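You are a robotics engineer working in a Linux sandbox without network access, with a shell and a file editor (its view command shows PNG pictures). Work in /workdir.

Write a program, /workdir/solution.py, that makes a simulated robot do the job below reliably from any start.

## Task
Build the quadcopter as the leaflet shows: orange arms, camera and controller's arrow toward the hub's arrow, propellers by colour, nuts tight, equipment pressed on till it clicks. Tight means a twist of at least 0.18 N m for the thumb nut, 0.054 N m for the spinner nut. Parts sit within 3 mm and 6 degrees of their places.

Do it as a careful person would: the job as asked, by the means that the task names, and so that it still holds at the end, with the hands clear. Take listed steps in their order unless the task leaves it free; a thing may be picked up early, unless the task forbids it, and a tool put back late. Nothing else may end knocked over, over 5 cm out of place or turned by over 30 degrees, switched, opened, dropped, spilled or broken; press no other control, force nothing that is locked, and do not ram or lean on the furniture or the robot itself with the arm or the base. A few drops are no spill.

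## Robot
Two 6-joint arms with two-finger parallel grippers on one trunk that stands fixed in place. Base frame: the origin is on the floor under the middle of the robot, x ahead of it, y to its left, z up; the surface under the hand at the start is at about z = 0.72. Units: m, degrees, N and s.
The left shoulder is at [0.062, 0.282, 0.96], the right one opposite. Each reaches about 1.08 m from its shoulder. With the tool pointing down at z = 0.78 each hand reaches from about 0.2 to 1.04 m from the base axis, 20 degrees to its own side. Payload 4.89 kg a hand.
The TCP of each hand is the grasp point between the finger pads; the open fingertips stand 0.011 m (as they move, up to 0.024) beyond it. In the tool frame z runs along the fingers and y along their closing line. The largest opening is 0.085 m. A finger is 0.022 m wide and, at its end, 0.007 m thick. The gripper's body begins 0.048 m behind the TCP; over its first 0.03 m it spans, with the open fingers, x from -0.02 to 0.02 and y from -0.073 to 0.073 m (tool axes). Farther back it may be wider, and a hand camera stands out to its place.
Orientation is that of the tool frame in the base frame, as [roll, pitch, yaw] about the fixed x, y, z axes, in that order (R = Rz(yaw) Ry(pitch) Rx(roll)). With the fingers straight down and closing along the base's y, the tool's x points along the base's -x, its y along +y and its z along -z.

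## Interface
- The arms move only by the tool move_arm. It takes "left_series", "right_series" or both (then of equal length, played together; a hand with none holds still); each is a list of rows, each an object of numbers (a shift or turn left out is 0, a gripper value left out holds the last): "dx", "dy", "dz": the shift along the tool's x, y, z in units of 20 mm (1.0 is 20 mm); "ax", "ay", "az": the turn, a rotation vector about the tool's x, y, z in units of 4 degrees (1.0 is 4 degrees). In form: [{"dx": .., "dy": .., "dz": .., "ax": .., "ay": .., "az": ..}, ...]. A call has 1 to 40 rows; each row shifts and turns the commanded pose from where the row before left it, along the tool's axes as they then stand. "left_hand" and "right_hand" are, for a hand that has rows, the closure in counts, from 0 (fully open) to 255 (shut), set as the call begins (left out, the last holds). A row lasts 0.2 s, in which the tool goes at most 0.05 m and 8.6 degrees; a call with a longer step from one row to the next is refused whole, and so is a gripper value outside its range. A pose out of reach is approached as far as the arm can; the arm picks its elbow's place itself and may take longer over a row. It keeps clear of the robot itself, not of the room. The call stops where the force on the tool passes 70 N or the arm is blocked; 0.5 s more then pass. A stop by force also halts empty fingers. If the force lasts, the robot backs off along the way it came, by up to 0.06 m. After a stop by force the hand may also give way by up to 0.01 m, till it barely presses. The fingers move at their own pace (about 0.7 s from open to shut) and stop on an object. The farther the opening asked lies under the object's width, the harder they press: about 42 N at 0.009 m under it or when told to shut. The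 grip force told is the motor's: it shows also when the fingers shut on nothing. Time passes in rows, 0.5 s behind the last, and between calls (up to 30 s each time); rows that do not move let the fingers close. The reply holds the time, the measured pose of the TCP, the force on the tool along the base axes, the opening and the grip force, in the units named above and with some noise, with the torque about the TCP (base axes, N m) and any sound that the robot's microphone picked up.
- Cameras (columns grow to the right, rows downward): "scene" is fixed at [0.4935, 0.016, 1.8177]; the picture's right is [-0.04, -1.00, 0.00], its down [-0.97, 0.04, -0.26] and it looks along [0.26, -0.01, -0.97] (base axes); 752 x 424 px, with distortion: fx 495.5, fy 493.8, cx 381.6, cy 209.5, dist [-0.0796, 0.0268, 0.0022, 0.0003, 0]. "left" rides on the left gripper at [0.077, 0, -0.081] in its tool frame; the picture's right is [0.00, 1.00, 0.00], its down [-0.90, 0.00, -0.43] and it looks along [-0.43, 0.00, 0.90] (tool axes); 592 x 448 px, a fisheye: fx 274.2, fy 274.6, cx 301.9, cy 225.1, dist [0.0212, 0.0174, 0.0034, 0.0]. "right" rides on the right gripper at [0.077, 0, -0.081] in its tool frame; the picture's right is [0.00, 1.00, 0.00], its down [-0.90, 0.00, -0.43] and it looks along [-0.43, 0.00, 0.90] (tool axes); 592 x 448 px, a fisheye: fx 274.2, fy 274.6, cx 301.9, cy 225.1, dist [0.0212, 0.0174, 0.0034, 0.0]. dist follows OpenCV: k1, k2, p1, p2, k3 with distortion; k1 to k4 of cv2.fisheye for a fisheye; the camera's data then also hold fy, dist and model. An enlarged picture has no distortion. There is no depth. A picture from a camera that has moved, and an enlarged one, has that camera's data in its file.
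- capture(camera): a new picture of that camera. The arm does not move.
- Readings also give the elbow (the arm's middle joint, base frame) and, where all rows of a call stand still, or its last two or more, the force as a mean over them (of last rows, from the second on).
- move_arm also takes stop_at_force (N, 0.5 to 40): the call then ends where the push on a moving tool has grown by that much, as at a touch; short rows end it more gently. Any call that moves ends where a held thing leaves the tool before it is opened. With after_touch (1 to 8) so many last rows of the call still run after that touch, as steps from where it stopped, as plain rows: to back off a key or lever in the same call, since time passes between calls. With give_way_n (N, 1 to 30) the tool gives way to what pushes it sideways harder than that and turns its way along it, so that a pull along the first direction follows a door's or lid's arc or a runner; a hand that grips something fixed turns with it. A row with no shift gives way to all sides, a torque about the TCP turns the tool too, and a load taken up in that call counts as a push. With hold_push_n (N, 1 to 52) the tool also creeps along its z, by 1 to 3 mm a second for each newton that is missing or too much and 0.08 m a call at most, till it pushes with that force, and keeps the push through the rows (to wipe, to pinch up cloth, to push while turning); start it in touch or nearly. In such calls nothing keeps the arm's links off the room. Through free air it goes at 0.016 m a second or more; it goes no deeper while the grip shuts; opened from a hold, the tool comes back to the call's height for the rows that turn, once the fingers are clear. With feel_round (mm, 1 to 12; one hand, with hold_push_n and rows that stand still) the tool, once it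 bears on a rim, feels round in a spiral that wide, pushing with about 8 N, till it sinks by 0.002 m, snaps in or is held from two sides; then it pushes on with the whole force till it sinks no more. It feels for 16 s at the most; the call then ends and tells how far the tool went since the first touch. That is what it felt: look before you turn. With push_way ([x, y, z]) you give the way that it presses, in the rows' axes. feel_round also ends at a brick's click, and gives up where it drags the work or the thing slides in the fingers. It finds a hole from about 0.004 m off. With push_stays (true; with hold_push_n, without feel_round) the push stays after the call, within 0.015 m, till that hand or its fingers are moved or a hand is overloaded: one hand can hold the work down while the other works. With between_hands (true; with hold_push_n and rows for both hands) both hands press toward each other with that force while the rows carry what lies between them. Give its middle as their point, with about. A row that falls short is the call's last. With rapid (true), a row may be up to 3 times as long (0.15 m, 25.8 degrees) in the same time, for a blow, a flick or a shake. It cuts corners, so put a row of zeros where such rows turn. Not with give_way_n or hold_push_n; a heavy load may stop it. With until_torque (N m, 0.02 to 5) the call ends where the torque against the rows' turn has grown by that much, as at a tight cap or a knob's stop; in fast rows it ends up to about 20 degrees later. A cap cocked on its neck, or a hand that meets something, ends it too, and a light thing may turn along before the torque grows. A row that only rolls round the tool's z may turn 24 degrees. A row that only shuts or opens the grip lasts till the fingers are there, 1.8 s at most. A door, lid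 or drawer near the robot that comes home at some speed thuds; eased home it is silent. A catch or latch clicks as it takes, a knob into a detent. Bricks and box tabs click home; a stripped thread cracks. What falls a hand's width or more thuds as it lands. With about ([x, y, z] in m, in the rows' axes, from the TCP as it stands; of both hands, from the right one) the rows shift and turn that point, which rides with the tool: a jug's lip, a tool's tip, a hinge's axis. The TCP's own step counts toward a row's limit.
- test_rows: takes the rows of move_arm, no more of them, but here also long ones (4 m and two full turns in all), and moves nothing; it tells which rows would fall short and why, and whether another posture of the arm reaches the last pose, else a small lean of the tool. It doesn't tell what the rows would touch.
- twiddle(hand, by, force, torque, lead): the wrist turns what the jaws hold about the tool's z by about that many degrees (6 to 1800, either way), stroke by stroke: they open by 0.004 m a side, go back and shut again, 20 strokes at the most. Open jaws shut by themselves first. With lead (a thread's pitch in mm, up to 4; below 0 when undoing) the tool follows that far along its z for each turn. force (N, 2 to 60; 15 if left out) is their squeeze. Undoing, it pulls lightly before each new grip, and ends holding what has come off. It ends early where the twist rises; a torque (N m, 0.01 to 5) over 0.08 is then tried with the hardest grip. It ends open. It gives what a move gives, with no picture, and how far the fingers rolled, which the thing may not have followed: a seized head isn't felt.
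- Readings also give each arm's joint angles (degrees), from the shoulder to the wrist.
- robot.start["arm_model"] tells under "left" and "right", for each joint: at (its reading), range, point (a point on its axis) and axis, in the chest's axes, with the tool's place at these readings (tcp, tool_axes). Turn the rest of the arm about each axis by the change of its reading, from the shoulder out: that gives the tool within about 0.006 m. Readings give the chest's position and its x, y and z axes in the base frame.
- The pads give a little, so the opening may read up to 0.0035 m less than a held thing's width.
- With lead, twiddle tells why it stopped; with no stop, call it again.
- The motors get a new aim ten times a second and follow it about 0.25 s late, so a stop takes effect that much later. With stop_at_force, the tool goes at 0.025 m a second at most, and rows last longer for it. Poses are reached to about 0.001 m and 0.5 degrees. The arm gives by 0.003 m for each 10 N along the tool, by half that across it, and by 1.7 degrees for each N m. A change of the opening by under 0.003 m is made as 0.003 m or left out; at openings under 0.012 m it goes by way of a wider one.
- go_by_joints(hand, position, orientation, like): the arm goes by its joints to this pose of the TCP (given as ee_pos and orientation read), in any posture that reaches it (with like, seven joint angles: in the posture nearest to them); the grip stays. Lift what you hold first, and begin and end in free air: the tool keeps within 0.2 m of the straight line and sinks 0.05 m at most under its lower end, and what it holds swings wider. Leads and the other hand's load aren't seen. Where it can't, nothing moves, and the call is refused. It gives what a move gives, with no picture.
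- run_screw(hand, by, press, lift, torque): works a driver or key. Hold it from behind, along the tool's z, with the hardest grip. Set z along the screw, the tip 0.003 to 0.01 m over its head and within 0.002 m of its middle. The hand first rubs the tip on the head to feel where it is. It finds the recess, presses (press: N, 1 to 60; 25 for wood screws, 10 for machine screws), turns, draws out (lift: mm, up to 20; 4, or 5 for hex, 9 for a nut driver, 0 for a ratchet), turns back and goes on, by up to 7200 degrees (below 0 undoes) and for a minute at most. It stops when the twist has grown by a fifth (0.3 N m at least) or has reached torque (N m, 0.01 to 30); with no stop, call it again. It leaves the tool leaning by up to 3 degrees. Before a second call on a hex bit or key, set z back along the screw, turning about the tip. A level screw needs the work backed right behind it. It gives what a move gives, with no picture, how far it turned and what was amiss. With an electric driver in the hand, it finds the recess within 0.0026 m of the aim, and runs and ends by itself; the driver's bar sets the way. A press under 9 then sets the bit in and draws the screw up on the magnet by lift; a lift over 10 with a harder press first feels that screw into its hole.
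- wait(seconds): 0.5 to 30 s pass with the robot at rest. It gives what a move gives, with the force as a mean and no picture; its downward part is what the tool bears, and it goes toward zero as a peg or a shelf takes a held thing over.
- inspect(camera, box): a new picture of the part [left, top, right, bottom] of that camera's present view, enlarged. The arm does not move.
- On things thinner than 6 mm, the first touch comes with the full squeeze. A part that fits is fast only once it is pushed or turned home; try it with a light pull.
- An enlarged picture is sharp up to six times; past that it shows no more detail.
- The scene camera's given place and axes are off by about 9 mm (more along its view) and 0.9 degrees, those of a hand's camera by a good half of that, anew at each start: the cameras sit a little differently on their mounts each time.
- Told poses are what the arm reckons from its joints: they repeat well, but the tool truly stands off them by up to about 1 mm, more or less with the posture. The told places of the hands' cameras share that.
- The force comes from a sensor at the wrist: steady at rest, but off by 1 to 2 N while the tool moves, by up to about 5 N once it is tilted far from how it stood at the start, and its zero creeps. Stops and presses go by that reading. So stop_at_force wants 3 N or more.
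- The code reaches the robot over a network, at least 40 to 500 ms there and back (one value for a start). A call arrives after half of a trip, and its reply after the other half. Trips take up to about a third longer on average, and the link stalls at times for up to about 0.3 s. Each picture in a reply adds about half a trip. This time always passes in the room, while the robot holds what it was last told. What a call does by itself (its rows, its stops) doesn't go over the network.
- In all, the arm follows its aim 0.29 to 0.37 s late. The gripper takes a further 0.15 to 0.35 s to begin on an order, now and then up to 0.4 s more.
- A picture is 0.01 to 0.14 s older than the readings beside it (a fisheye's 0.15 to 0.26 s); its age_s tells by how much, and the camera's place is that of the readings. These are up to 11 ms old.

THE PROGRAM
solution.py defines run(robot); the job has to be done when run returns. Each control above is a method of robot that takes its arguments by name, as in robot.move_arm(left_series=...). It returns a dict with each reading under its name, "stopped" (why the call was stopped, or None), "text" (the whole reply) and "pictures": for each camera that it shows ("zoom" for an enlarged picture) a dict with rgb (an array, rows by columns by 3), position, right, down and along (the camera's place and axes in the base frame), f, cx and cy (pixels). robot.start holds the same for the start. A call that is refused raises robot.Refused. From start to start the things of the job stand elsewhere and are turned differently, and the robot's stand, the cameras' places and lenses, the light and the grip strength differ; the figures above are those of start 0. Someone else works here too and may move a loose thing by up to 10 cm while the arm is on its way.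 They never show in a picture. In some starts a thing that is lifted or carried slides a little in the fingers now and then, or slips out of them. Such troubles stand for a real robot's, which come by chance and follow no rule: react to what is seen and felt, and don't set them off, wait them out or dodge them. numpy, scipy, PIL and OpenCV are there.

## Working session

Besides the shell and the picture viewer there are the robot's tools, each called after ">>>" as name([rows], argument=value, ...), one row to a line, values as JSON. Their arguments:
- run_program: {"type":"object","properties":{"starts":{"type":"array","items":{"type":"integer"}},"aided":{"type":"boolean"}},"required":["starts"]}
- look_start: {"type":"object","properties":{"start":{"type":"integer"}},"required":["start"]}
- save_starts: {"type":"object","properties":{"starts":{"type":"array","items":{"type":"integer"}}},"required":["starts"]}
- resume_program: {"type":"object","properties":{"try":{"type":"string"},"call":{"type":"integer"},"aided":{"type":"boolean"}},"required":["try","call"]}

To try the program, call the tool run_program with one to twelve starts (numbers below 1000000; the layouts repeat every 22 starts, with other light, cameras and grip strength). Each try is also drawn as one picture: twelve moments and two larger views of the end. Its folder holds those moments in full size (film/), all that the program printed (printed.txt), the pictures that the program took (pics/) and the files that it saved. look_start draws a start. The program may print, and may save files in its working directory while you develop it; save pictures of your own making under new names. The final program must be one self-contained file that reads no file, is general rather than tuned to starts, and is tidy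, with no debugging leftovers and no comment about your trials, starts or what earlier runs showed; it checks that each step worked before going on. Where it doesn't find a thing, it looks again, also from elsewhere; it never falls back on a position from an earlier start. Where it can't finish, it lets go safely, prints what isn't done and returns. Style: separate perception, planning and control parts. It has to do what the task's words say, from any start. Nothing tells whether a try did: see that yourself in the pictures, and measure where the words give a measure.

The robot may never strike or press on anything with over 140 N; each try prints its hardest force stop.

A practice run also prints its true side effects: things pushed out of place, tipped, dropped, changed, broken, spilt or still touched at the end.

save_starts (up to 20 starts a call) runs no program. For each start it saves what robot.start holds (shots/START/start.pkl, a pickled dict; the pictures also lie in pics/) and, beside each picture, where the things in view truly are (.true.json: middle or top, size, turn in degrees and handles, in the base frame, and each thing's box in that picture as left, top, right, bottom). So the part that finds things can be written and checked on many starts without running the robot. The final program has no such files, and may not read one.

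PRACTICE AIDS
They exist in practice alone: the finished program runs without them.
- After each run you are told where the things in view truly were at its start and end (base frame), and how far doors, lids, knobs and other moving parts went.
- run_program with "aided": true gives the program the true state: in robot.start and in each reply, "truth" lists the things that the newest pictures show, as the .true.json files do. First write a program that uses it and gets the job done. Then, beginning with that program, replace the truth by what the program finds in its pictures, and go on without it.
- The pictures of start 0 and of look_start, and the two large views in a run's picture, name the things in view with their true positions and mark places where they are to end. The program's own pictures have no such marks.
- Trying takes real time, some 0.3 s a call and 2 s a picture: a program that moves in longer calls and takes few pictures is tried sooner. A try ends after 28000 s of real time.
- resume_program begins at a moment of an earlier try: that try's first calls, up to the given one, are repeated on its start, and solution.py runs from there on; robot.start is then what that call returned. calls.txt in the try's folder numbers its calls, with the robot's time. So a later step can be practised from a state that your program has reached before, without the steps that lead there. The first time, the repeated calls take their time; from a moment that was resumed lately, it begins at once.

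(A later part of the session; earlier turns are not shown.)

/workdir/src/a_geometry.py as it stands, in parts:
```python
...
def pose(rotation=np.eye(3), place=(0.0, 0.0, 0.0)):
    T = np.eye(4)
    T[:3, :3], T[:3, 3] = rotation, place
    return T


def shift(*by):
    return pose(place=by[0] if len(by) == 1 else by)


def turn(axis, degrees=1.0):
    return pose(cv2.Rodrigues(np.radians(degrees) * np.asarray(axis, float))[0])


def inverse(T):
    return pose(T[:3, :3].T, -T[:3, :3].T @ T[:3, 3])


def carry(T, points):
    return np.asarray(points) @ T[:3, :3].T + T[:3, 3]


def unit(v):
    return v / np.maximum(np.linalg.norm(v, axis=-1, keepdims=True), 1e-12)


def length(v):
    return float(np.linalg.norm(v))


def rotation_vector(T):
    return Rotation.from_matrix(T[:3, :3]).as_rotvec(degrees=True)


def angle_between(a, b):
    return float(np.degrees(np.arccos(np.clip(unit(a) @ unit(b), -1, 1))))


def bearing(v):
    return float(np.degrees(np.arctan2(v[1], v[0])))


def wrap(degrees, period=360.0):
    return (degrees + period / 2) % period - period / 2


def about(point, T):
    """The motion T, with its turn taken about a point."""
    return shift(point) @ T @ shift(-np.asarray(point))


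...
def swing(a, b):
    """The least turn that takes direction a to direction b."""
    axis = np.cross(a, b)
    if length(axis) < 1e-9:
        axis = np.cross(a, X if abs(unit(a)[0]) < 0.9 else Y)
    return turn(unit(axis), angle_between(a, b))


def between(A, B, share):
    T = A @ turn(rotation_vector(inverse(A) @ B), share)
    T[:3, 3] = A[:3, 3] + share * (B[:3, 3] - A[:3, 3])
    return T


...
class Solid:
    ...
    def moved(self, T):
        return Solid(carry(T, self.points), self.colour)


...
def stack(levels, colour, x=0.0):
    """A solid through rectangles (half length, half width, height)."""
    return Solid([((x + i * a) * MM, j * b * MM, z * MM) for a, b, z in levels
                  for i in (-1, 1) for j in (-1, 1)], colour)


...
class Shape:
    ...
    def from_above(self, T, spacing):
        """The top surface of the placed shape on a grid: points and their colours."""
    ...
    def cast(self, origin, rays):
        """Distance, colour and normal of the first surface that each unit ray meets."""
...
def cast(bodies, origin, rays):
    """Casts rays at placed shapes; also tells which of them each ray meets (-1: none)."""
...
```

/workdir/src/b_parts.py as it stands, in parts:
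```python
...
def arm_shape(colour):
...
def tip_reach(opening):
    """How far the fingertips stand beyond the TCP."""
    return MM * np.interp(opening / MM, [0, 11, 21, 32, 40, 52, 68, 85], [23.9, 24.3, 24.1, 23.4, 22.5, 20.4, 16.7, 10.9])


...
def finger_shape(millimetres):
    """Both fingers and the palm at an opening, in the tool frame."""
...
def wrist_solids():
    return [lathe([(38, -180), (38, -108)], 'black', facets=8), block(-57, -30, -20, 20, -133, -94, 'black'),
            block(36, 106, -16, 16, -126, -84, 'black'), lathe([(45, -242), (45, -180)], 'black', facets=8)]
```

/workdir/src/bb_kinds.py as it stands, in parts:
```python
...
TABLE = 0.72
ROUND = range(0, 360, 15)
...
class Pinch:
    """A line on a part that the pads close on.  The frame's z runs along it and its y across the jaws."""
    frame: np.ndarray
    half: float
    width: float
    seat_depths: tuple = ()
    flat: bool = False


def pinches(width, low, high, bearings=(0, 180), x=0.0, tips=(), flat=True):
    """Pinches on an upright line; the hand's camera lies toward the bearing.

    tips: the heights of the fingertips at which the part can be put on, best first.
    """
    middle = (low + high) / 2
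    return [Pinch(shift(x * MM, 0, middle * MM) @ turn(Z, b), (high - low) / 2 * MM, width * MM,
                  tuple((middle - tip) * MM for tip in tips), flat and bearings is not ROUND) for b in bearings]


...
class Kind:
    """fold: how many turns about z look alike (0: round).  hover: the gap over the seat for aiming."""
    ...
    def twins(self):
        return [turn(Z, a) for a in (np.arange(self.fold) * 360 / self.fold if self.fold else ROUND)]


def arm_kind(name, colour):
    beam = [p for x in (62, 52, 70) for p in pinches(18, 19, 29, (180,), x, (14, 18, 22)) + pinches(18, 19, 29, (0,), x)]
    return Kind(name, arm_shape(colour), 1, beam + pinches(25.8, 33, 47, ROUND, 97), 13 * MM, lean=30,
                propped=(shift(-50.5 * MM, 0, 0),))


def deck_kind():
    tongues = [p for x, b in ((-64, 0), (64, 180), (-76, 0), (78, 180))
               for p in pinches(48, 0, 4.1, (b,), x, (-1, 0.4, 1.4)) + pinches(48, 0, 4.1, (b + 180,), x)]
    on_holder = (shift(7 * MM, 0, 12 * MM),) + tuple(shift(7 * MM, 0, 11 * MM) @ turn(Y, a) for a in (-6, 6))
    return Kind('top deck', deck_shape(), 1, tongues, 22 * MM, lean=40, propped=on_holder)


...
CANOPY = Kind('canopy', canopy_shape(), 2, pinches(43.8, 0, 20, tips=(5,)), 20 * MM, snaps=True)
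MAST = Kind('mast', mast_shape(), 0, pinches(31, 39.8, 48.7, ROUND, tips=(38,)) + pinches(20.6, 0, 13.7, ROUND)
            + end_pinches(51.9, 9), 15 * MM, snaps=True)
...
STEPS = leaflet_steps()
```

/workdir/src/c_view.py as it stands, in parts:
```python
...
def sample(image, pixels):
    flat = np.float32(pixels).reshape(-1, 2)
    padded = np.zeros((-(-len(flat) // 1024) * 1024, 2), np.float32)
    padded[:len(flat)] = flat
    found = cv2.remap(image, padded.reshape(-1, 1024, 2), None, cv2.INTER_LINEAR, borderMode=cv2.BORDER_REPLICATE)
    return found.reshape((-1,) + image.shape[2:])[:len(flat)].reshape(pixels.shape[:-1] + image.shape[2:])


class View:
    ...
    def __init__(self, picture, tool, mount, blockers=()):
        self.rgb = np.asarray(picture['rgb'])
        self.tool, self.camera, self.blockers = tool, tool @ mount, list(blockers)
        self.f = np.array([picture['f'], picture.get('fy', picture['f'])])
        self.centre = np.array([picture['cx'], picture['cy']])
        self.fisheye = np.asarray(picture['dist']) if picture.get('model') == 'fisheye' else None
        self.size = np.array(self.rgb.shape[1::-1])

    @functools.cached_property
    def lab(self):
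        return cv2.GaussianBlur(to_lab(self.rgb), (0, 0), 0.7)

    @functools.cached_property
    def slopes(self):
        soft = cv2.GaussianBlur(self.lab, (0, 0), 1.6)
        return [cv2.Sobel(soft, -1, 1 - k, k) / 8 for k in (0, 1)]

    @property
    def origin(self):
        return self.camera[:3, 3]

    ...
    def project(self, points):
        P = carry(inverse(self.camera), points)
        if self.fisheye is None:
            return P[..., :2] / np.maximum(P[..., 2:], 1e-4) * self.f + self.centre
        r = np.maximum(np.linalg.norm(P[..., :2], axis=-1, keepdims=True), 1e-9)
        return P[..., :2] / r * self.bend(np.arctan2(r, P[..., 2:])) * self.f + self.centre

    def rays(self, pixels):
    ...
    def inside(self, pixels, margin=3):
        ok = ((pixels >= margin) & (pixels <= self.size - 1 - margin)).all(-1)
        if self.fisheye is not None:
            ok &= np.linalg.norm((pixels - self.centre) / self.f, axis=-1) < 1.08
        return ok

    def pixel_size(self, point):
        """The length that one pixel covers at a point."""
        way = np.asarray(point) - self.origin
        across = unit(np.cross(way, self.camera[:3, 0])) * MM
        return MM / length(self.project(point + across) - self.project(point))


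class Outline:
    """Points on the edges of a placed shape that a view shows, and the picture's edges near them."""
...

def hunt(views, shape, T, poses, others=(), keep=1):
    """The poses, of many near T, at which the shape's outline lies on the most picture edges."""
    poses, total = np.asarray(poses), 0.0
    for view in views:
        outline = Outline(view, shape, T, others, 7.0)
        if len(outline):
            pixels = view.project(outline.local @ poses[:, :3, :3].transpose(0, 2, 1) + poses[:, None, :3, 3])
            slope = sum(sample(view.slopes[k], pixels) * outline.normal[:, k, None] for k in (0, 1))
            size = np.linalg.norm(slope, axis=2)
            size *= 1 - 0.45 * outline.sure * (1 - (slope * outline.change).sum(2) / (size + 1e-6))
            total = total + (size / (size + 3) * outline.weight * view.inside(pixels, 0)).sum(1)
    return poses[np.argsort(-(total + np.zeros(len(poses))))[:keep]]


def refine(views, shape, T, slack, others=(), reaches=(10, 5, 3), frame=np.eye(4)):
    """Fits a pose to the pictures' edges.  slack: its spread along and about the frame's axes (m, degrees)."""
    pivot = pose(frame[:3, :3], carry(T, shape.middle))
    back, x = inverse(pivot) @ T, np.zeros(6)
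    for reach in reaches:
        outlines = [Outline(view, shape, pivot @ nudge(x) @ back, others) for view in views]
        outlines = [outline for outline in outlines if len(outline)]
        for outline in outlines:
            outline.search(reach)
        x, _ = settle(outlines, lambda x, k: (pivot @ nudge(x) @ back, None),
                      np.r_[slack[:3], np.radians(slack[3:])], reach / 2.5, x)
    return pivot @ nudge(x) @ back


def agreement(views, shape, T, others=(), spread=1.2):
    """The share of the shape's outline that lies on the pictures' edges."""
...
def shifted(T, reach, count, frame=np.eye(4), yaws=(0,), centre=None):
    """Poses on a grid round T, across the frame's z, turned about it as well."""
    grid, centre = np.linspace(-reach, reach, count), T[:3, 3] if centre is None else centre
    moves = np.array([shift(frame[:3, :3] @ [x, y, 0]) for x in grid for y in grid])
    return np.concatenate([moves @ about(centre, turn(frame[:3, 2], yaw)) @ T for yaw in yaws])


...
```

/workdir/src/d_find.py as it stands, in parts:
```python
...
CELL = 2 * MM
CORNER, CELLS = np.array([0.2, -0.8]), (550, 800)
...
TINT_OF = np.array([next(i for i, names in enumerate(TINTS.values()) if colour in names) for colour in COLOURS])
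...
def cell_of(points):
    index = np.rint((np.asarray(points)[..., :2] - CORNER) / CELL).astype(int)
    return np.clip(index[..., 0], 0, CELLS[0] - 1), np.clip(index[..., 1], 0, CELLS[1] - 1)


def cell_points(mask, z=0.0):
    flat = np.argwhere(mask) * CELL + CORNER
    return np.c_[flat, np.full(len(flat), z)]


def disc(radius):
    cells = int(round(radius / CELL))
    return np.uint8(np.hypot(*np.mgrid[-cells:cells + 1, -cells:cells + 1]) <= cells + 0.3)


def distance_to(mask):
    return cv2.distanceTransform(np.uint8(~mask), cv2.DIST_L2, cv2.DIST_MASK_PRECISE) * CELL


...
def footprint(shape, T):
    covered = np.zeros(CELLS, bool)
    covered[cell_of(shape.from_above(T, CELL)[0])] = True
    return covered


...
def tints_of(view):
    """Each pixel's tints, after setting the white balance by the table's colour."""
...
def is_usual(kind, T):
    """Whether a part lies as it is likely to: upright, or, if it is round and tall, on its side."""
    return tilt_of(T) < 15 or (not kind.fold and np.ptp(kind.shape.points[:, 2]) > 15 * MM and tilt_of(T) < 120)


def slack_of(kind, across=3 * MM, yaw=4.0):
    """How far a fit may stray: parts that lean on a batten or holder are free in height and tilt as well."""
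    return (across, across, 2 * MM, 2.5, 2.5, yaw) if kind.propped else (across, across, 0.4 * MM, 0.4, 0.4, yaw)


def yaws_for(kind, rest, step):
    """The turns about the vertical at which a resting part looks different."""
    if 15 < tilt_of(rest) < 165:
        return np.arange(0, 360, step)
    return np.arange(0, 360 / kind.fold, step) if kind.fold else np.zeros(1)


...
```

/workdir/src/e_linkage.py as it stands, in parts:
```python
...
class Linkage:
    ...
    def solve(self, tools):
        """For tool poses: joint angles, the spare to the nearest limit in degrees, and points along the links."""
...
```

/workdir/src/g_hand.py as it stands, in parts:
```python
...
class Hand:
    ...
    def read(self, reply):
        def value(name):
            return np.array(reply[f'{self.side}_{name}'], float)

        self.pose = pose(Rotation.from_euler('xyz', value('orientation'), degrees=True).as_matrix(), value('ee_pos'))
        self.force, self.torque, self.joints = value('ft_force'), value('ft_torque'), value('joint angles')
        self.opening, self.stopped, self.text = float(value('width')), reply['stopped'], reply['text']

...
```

```bash
cd /workdir; cat >> src/d_find.py <<'E'


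def tint_match(view, tints, shape, T, others):
    """How well the picture has the shape's colours where the shape would be."""
    pixels = view.project(carry(T, shape.points))
    low, high = np.maximum(pixels.min(0), 0), np.minimum(pixels.max(0), view.size - 1)
    grid = np.int32(np.rint(low + np.maximum(high - low, 0) * np.mgrid[0:1:36j, 0:1:36j].reshape(2, -1).T))
    grid = grid[view.inside(grid)]
    _, colour, _, owner = cast([(shape, T), *others, *view.blockers], view.origin, view.rays(grid))
    grid, colour = grid[owner == 0], colour[owner == 0]
    return tints[grid[:, 1], grid[:, 0], TINT_OF[colour]].sum() / (255.0 * len(grid) + 1)


def identify(views, kind, T, others):
    """The pose of a part near T from close pictures, of all its ways to rest and to face, and how well it fits."""
    shape, spot, tries = kind.shape, shift(*carry(T, kind.shape.middle)[:2], TABLE), []
    for rest in (*kind.propped, *kind.rests):
        yaws = yaws_for(kind, rest, 15)
        if shape.radius > 35 * MM:
            yaws = bearing((T @ inverse(rest))[:3, 0]) + np.add.outer([0, 180], np.arange(-12, 13, 4)).ravel()
            yaws = yaws[angle_between(T[2, :3], rest[2, :3]) < 30 and slice(None) or slice(0)]
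        for yaw in yaws:
            P = spot @ turn(Z, yaw) @ rest
            P, score = hunt(views, shape, P, shifted(P, 12 * MM, 13), others, blur=1.3 * MM)
            tries.append((score, P))
    tints, fits = [tints_of(view) for view in views], []
    for _, P in sorted(tries, key=lambda found: -found[0])[:7]:
        centre = carry(P, shape.middle)
        P = hunt(views, shape, P, shifted(P, 1.5 * MM, 5, yaws=np.linspace(-1, 1, 7) * 0.16 / shape.radius, centre=centre),
                 others, blur=0.5 * MM)[0]
        P = refine(views, shape, P, slack_of(kind, 2 * MM, 6.0), others, (12, 6, 3))
        edges = agreement(views, shape, P, others, 2.0)
        colours = np.mean([tint_match(view, t, shape, P, others) for view, t in zip(views, tints)])
        fits.append((edges * (0.3 + colours) * (1 if is_usual(kind, P) else 0.8), edges, P))
    _, edges, P = max(fits, key=lambda fit: fit[0])
    return P, edges
E
python - <<'E'
p='/workdir/src/d_find.py'; s=open(p).read()
s=s.replace('''        yaws = yaws_for(kind, rest, 15)
        if shape.radius > 35 * MM:
            yaws = bearing((T @ inverse(rest))[:3, 0]) + np.add.outer([0, 180], np.arange(-12, 13, 4)).ravel()
            yaws = yaws[angle_between(T[2, :3], rest[2, :3]) < 30 and slice(None) or slice(0)]
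''','''        if shape.radius < 40 * MM:
            yaws = yaws_for(kind, rest, 15)
        elif angle_between(T[2, :3], rest[2, :3]) < 30:
            yaws = rotation_vector(T @ inverse(rest))[2] + np.add.outer([0, 180], np.arange(-12, 13, 4)).ravel()
        else:
            continue
''').replace("rotation_vector(T @ inverse(rest))[2]","bearing((T @ inverse(rest))[:3, 0])")
open(p,'w').write(s)
p='/workdir/src/c_view.py'; s=open(p).read()
s=s.replace('''    @functools.cached_property
    def slopes(self):
        soft = cv2.GaussianBlur(self.lab, (0, 0), 1.6)
        return [cv2.Sobel(soft, -1, 1 - k, k) / 8 for k in (0, 1)]
''','''    def slopes(self, blur):
        """The picture's gradients after blurring by some pixels, scaled so that a step keeps its strength."""
        blur = max(round(blur), 1.6)
        if blur not in self.gradients:
            soft = cv2.GaussianBlur(self.lab, (0, 0), blur)
            self.gradients[blur] = [cv2.Sobel(soft, -1, 1 - k, k) * (blur / 12.8) for k in (0, 1)]
        return self.gradients[blur]
''').replace('''        self.size = np.array(self.rgb.shape[1::-1])
''','''        self.size, self.gradients = np.array(self.rgb.shape[1::-1]), {}
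''')
a=s.index("def hunt("); b=s.index("def refine(")
s=s[:a]+'''def hunt(views, shape, T, poses, others=(), blur=0.0):
    """The pose, of many near T, at which the shape's outline lies best on the pictures' edges, and its score."""
    total, count = np.zeros(len(poses)), 8.0
    for view in views:
        pixel = view.pixel_size(carry(T, shape.middle))
        outline = Outline(view, shape, T, others, max(7.0, blur / pixel))
        if len(outline):
            pixels = view.project(outline.local @ poses[:, :3, :3].transpose(0, 2, 1) + poses[:, None, :3, 3])
            slope = sum(sample(g, pixels) * outline.normal[:, k, None] for k, g in enumerate(view.slopes(blur / pixel)))
            size = np.linalg.norm(slope, axis=2)
            size *= 1 - 0.45 * outline.sure * (1 - (slope * outline.change).sum(2) / (size + 1e-6))
            total += (size / (size + 3) * outline.weight * view.inside(pixels, 0)).sum(1)
            count += outline.weight.sum()
    return poses[total.argmax()], total.max() / count


'''+s[b:]
open(p,'w').write(s)
E
cat > src/f_plan.py <<'E'


# ======================================================================================
# Planning: free space and paths
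# ======================================================================================

@dataclasses.dataclass(eq=False)
class Thing:
    """A part on the table.  step is set once it is built in."""
    kind: Kind
    pose: np.ndarray
    step: Step = None
    examined: bool = False

    @property
    def body(self):
        return self.kind.shape, self.pose

    @property
    def middle(self):
        return carry(self.pose, self.kind.shape.middle)


def thinned(points, spacing):
    return points[np.unique(np.floor(points / spacing), axis=0, return_index=True)[1]]


def underside(shape, spacing):
    """Points on a shape's edges and on its faces that look along z."""
    over = turn(X, 180)
    return thinned(np.vstack([shape.wire, carry(over, shape.from_above(over, spacing)[0])]), spacing)


@functools.cache
def hand_points(*openings):
    """Points of the fingertips and of the rest of the hand, in the tool frame, for openings in millimetres."""
    fingers = [finger_shape(opening).solids for opening in openings]
    tips = [underside(Shape(solids[k:k + 2]), 4 * MM) for solids in fingers for k in (1, 4)]
    bulk = underside(Shape(fingers[0][::3] + wrist_solids()), 10 * MM)
    return np.vstack([points[(points[:, 2] > points[:, 2].max() - 9 * MM) | (np.arange(len(points)) % 3 == 0)]
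                      for points in tips]), bulk


class Terrain:
    """The height of all that stands on the table, widened by three margins."""

    def __init__(self, bodies, leftovers, other_arm=()):
        self.bodies, self.other_arm, self.height = bodies, np.reshape(other_arm, (-1, 3)), np.float32(leftovers)
        for shape, T in bodies:
            points = shape.from_above(T, CELL)[0]
            np.maximum.at(self.height, cell_of(points), points[:, 2] - TABLE)
        self.near, self.wide = (cv2.dilate(self.height, disc(margin)) for margin in (2 * MM, 10 * MM))
        self.far = cv2.dilate(self.height, np.ones((51, 51), np.uint8))

    @staticmethod
    def gaps(height, poses, points):
        placed = points @ poses[:, :3, :3].transpose(0, 2, 1) + poses[:, None, :3, 3]
        return (placed[..., 2] - TABLE - height[cell_of(placed)]).min(1)

    def postures(self, linkage, tools):
        """Joint angles, and the spare to the joints' limits: below zero also where a link would hit something."""
        joints, spare, links = linkage.solve(tools)
        camera = tools[:, :3, :3] @ CAMERA_MOUNT[:3, 3] + tools[:, :3, 3]
        free = (links[..., 2] - TABLE - self.far[cell_of(links)]).min(1) > 70 * MM
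        free &= np.linalg.norm(links[:, 2:4] - camera[:, None], axis=2).min(1) > 95 * MM
        for point in self.other_arm:
            free &= np.linalg.norm(np.concatenate([links, camera[:, None]], 1) - point, axis=2).min(1) > 0.19
        return joints, np.where(free, spare, -1.0)

    def room(self, tools, *openings):
        """How much lower each tool pose could be before fingers or hand come too near to something."""
        tips, bulk = hand_points(*(round(opening / MM) for opening in openings))
        return np.minimum(self.gaps(self.near, tools, tips) - 1.1 * MM, self.gaps(self.wide, tools, bulk) - 3 * MM)


def leg(A, B, spin_by):
    """Poses from A to B: the tool's lean changes evenly, while it spins about the vertical by an angle."""
    count = 1 + int(max(length(B[:3, 3] - A[:3, 3]) / 0.015, abs(spin_by) / 7, angle_between(A[:3, 2], B[:3, 2]) / 5))
    shares = np.linspace(0, 1, count + 1)[1:, None]
    leans = [rotation_vector(swing(-Z, T[:3, 2])) for T in (A, B)]
    turns = (Rotation.from_rotvec(leans[0] + shares * (leans[1] - leans[0]), degrees=True)
             * Rotation.from_rotvec((spin_of(A) + shares * spin_by) * Z, degrees=True))
    poses = np.tile(np.eye(4), (count, 1, 1))
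    poses[:, :3, :3], poses[:, :3, 3] = turns.as_matrix() @ DOWN[:3, :3], A[:3, 3] + shares * (B[:3, 3] - A[:3, 3])
    return poses


def spin_of(T):
    """A tool's turn about the vertical, once its lean is taken away."""
    return bearing((swing(T[:3, 2], -Z) @ T @ inverse(DOWN))[:3, 0])


def plan_path(linkage, terrain, A, B, opening, load=np.zeros((0, 3))):
    """Tool poses from A to B that keep hand, load and arm clear and within reach; None if none is found."""
    points = np.vstack([*hand_points(round(opening / MM)), load])
    joints = linkage.solve([A, B])[0]
    rolled = joints[1] - joints[0]
    spin_by = wrap(spin_of(B) - spin_of(A))
    spin_by += 360 * np.round((rolled[5] - rolled[0] - spin_by) / 360)
    ends = terrain.gaps(terrain.wide, np.array([A, B]), points)
    least_spare = min(terrain.postures(linkage, np.array([A, B]))[1].min(), 2) - 2
    detours = sorted(itertools.product((0, 0.02, 0.045, 0.07, 0.1, 0.15, 0.22), (0, 0.04, 0.1, 0.2), (0, 1)), key=sum)
    for rise, pull, straighten in detours:
        stops = [A]
        for T in (A, B):
            above = shift(0, 0, max(min(A[2, 3], B[2, 3]) + rise - T[2, 3], rise / 4)) @ T
            inward = shift(pull * unit(np.r_[linkage.points[0, :2] - T[:2, 3], 0])) @ above
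            inward = about(inward[:3, 3], swing(T[:3, 2], -Z)) @ inward if straighten else inward
            stops += [between(T, above, 0.3 if pull else 1), inward][::1 if T is A else -1]
        stops.append(B)
        path = np.concatenate([leg(P, Q, spin_by * (k == 2)) for k, (P, Q) in enumerate(zip(stops, stops[1:]))])
        along, spare = terrain.postures(linkage, path)
        from_ends = np.linalg.norm(path[:, None, :3, 3] - [A[:3, 3], B[:3, 3]], axis=2)
        needed = np.minimum((ends + 0.4 * from_ends).min(1), 22 * MM) - MM
        if (spare.min() >= least_spare and abs(np.diff(along, axis=0)).max() < 40
                and (terrain.gaps(terrain.wide, path, points) >= needed).all()):
            return path
    return None


def strain(joints, spare):
    """A cost for postures near the arm's limits."""
    return 0.15 * np.maximum(14 - spare, 0) + (joints[:, 5] / 170) ** 2


def viewpoints(linkage, terrain, point, distance):
    """Tool poses from which the hand's camera can look at a point with the fingers open, and their costs."""
    toward = bearing(point - linkage.points[0])
    leans = [(0, 0)] + [(tilt, toward + side) for tilt in (16, 32, 46) for side in (0, -45, 45, -100, 100)]
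    tools = np.array([shift(point) @ turn(Z, way) @ turn(Y, -tilt) @ turn(Z, spin_by - way) @ DOWN
                      @ shift(-carry(CAMERA_MOUNT, far * Z)) for far in (distance, distance + 0.06)
                      for tilt, way in leans for spin_by in range(0, 360, 30)])
    joints, spare = terrain.postures(linkage, tools)
    sights = point - (tools @ CAMERA_MOUNT)[:, :3, 3]
    slant = np.degrees(np.arccos(-unit(sights)[:, 2]))
    cost = strain(joints, spare) + (slant / 32) ** 2 + 15 * np.linalg.norm(sights, axis=1)
    good = (spare > 3) & (slant < 60) & (terrain.room(tools, WIDEST) > 20 * MM)
    lines = point - sights[:, None] * np.linspace(0.12, 1, 30)[:, None]
    good &= (lines[..., 2] > TABLE + terrain.near[cell_of(lines)]).all(1)
    return tools[good], joints[good], cost[good]


# ======================================================================================
# Planning: grips, and moving a part from one place to another
# ======================================================================================

LOOK_BACK, LIFT, SPARE_OPENING, RELEASE_OPENING = 70 * MM, 30 * MM, 16 * MM, 9 * MM
OVER = pose(np.diag([1.0, -1.0, -1.0]))


@dataclasses.dataclass
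class Transfer:
    """grip: the tool in the part's frame.  skew: how far the part is turned by the closing jaws."""
    side: str
    grip: np.ndarray
    width: float
    opening: float
    skew: float
    goal: np.ndarray

    def tool_for(self, T):
        tool = T @ self.grip
        return about(carry(tool, tip_reach(self.width) * Z), turn(Z, self.skew)) @ tool


def grips_for(kind, T, seating):
    """Tool poses in the frame of a part that lies at T, with their widths, costs, and whether the faces are flat."""
    found = []
    for pinch in kind.pinches:
        if abs((T @ pinch.frame)[2, 1]) > 0.27 or (seating and not pinch.seat_depths):
            continue
        line = np.linspace(-pinch.half, pinch.half, 41)
        offsets, depths = (grid.ravel() for grid in (
            np.meshgrid([0.0], pinch.seat_depths) if seating else
            np.meshgrid(np.array([0, -3, 3, -6, 6]) * MM, np.arange(-6 * MM, pinch.half + 5 * MM, MM))))
        for pitch in np.arange(-kind.lean, kind.lean + 1, 10) if seating else range(0, 360, 15):
            frame = pinch.frame @ turn(Y, pitch) @ OVER
            if (T @ frame)[2, 2] > -0.4:
                continue
            along, across = -np.cos(np.radians(pitch)) * line, -np.sin(np.radians(pitch)) * line
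            covered = 2 * pinch.half * ((along <= depths[:, None]) & (abs(across - offsets[:, None]) <= 11 * MM)).mean(1)
            grips = np.tile(frame, (len(depths), 1, 1))
            grips[:, :3, 3] = carry(frame, np.c_[offsets, 0 * depths, depths - tip_reach(pinch.width)])
            cost = 4 * np.maximum(1 - covered / min(2 * pinch.half, 11 * MM), 0) + abs(offsets) / (8 * MM) + pinch.rank
            cost += 0.6 * np.arange(len(depths)) + abs(pitch) / 8 if seating else abs(depths - 0.6 * pinch.half) / (12 * MM)
            good = covered >= min(3.5 * MM, 1.2 * pinch.half)
            found.append((grips[good], np.full(good.sum(), pinch.width), cost[good], np.full(good.sum(), pinch.flat)))
    return [np.concatenate(column) for column in zip(*found)] if found else None


def over_table(tools, widths):
    """Whether the pads' corners stay above the table."""
    lowest = (tools[:, 2, 3] + tools[:, 2, 2] * tip_reach(widths) - abs(tools[:, 2, 0]) * PAD_WIDTH / 2
              - abs(tools[:, 2, 1]) * (widths / 2 + 15 * MM))
    return lowest > TABLE + 1.1 * MM


def straddles(shape, grip, width, opening):
    """Whether the hand can close on a part without meeting it anywhere but between the pads."""
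    x, y, z = np.abs(carry(inverse(grip), shape.wire) - [0, 0, tip_reach(width)]).T
    behind = carry(inverse(grip), shape.wire)[:, 2] < tip_reach(width) + 0.3 * MM
    fingers = (x < np.where(z < 34 * MM, 12 * MM, 21 * MM)) & (y > width / 2 + MM)
    fingers &= y < opening / 2 + np.interp(z / MM, [4, 6, 34, 44], [9, 15, 16, 34]) * MM
    return not (behind & (fingers | ((z > 62 * MM) & (x < 24 * MM)) | (z > 98 * MM))).any()


def lean_cost(tools):
    return (np.degrees(np.arccos(np.clip(-tools[:, 2, 2], -1, 1))) / 35) ** 2


def backed(tools, by):
    return tools @ shift(0, 0, -by)


def picks(thing, linkage, terrain, grips, skew, spare_opening):
    """Which of the grips a hand can take a thing with where it lies, the openings for them, and the costs."""
    poses, widths, costs, flat = grips
    tools, tips = thing.pose @ poses, tip_reach(widths)[:, None]
    points = tools[:, :3, 3] + tools[:, :3, 2] * tips
    tools = turn(Z, skew) @ tools
    tools[:, :3, 3] = points - tools[:, :3, 2] * tips
    openings = (widths + PAD_WIDTH * np.sin(np.radians(abs(skew)))) / np.cos(np.radians(skew)) + spare_opening
    good = np.nonzero(over_table(tools, widths) & (flat | (skew == 0)) & (openings < WIDEST))[0]
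    for stage in (tools, shift(0, 0, LIFT) @ tools, backed(tools, LOOK_BACK)):
        good = good[terrain.postures(linkage, stage[good])[1] > 0]
    costs = costs[good] + lean_cost(tools[good]) + strain(*terrain.postures(linkage, tools[good]))
    order = np.argsort(costs)
    return good[order], tools[good[order]], openings[good[order]], costs[order]


def transfers(thing, goals, goal_costs, linkages, terrains, seating):
    """Ways to take a thing and set it at one of the goal poses, the easiest first.

    terrains holds, for each hand, all that is in its way but the thing itself.
    """
    grips = grips_for(thing.kind, thing.pose, seating)
    ways = [(0, SPARE_OPENING), (0, 8 * MM)] + [(skew, 10 * MM) for skew in (15, -15, 30, -30) if not seating]
    for skew, spare_opening in ways if grips else ():
        options = []
        for side, linkage in linkages.items():
            terrain, kept = terrains[side], 0
            for k, tool, opening, cost in zip(*picks(thing, linkage, terrain, grips, skew, spare_opening)):
                grip, width = grips[0][k], grips[1][k]
                puts = goals @ grip
                good = np.nonzero(over_table(puts, np.full(len(puts), width)) & (puts[:, 2, 2] < -0.4))[0]
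                if (not len(good) or terrain.room(np.array([tool, tool @ shift(0, 0, -0.03)]), opening, width).min() < 0
                        or not straddles(thing.kind.shape, grip, width, opening)):
                    continue
                for stage in (puts, shift(0, 0, thing.kind.hover + LIFT) @ puts, backed(puts, LOOK_BACK)):
                    good = good[terrain.postures(linkage, stage[good])[1] > 1]
                costs = goal_costs[good] + lean_cost(puts[good]) + strain(*terrain.postures(linkage, puts[good]))
                tight = terrain.gaps(terrain.wide, tool[None], hand_points(round(opening / MM))[0])[0] < 0
                for j in np.argsort(costs)[:40]:
                    if terrain.room(puts[good[j]][None], width + RELEASE_OPENING)[0] >= 0:
                        options.append((cost + costs[j] + tight, Transfer(side, grip, width, opening, skew, goals[good[j]])))
                        kept += 1
                        break
                if kept >= 25:
                    break
        yield from (transfer for _, transfer in sorted(options, key=lambda option: option[0]))


def free_spots(occupied, table, radius, near, count=10):
    """Places with free table round them, those near a point first, and their costs."""
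    clear = np.minimum(distance_to(occupied) - radius, distance_to(~table) - radius + 15 * MM)
    clear[np.arange(CELLS[0]) % 5 > 0] = clear[:, np.arange(CELLS[1]) % 5 > 0] = 0
    spots, clear = cell_points(clear > 22 * MM, TABLE), clear[clear > 22 * MM]
    costs = (4 * np.linalg.norm(spots - near, axis=1) + 40 * np.maximum(70 * MM - clear, 0)
             + 25 * np.maximum(np.linalg.norm(spots[:, :2], axis=1) - 0.74, 0))
    chosen = []
    while len(chosen) < count and np.isfinite(costs).any():
        chosen.append((spots[costs.argmin()], costs.min()))
        costs = np.where(np.linalg.norm(spots - chosen[-1][0], axis=1) < 60 * MM, np.inf, costs)
    return chosen


@functools.cache
def whole_shape():
    return Shape([solid.moved(step.on_hub) for step in STEPS for solid in step.kind.shape.solids])


def choose_site(fixed, loose, table, linkages):
    """Where to build: clear of what is fixed, with little to clear away, and all seats in reach of both hands."""
    outline = thinned(whole_shape().from_above(np.eye(4), CELL)[0] * [1, 1, 0], 12 * MM)[:, :2]
    feet = np.array([carry(step.on_hub, 97 * MM * X)[:2] for step in STEPS if step.number == 2])
    middles, yaws = np.mgrid[0.46:0.82:0.01, -0.24:0.25:0.02, :1].reshape(3, -1).T + TABLE * Z, np.arange(0, 360, 15)

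    def least(distances, points):
        return np.stack([distances[cell_of(middles[:, None, :2] + points @ turn(Z, yaw)[:2, :2].T)].min(1)
                         for yaw in yaws], 1)

    costs = (4 * np.hypot(middles[:, 0] - 0.6, middles[:, 1]))[:, None] + 100 * (least(distance_to(fixed), outline) < 25 * MM)
    edge = least(distance_to(~table), feet)
    costs += 100 * (edge < 20 * MM) + 20 * np.maximum(60 * MM - edge, 0)
    for thing in loose:
        gap = least(distance_to(footprint(*thing.body)), outline)
        costs += (gap < 30 * MM) * (3 if thing.kind.propped else 1.2) + 10 * np.clip(60 * MM - gap, 0, 30 * MM)
    tools = [np.array([step.on_hub @ twin @ step.kind.pinches[0].frame @ OVER @ shift(0, 0, -20 * MM)
                       for twin in step.kind.twins()[::5 if not step.kind.fold else 1]]) for step in STEPS]
    sites = []
    for i, j in zip(*np.unravel_index(np.argsort(costs, axis=None)[:150], costs.shape)):
        site = shift(middles[i]) @ turn(Z, yaws[j])
        spares = np.array([[linkage.solve(site @ options)[1].max() for linkage in linkages.values()] for options in tools])
        sites.append((costs[i, j] + 0.1 * np.clip(12 - spares, 0, 12).sum() + 50 * (spares.max(1) < 3).sum(), site))
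    return min(sites, key=lambda found: found[0])[1]
E
python - <<'E'
p='/workdir/src/bb_kinds.py'; s=open(p).read()
s=s.replace('''    flat: bool = False
''','''    flat: bool = True
    rank: float = 2.0
''')
s=s.replace('''x=0.0, tips=(), flat=True):''','''x=0.0, tips=(), rank=0.0):''').replace('''flat and bearings is not ROUND) for b in bearings]''','''bearings is not ROUND, rank) for b in bearings]''')
s=s.replace('''    tips: the heights of the fingertips at which the part can be put on, best first.
''','''    tips: the heights of the fingertips at which the part can be put on, best first.  rank: a cost for taking it there.
''')
s=s.replace('''    beam = [p for x in (62, 52, 70) for p in pinches(18, 19, 29, (180,), x, (14, 18, 22)) + pinches(18, 19, 29, (0,), x)]
    return Kind(name, arm_shape(colour), 1, beam + pinches(25.8, 33, 47, ROUND, 97), 13 * MM, lean=30,
''','''    beam = [pinch for rank, x in enumerate((62, 68, 52))
            for pinch in pinches(18, 19, 29, (180,), x, (14, 18, 22), rank) + pinches(18, 19, 29, (0,), x, rank=rank)]
    return Kind(name, arm_shape(colour), 1, beam + pinches(25.8, 33, 47, ROUND, 97, rank=3), 13 * MM, lean=30,
''')
s=s.replace('''    tongues = [p for x, b in ((-64, 0), (64, 180), (-76, 0), (78, 180))
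               for p in pinches(48, 0, 4.1, (b,), x, (-1, 0.4, 1.4)) + pinches(48, 0, 4.1, (b + 180,), x)]
''','''    tongues = [pinch for x, b, rank in ((-64, 0, 0), (64, 180, 0), (-76, 0, 1), (78, 180, 1))
               for pinch in pinches(48, 0, 4.1, (b,), x, (-1, 0.4, 1.4), rank) + pinches(48, 0, 4.1, (b + 180,), x, rank=rank)]
''').replace("pinches(20.6, 0, 13.7, ROUND)","pinches(20.6, 0, 13.7, ROUND, rank=2)")
open(p,'w').write(s)
E
```

```text
(no output)
```

```bash
cd /workdir; ls; ls src dev; wc -l src/*.py
```

```text
dev
pics
runs
shots
solution.py
src
start0
v
dev:
__pycache__
cal.pkl
cal16.pkl
core.py
fit2.py
fit3.py
fit4.py
fitdims.py
found16.pkl
kin0.py
lib.py
models.py
mont.py
off.py
phys.py
st_arms.pkl
st_battery.pkl
st_batteryon.pkl
st_camera.pkl
st_cameraon.pkl
st_canopy.pkl
st_canopyon.pkl
st_controller.pkl
st_controlleron.pkl
st_deck.pkl
st_hub.pkl
st_maston.pkl
st_nut2on.pkl
st_nuton.pkl
st_props.pkl
st_thumbon.pkl
t1.py
t2.py

src:
a_geometry.py
b_parts.py
bb_kinds.py
c_view.py
d_find.py
e_linkage.py
f_plan.py
g_hand.py
  220 src/a_geometry.py
  104 src/b_parts.py
  134 src/bb_kinds.py
  270 src/c_view.py
  313 src/d_find.py
   70 src/e_linkage.py
  305 src/f_plan.py
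   66 src/g_hand.py
 1482 total
```

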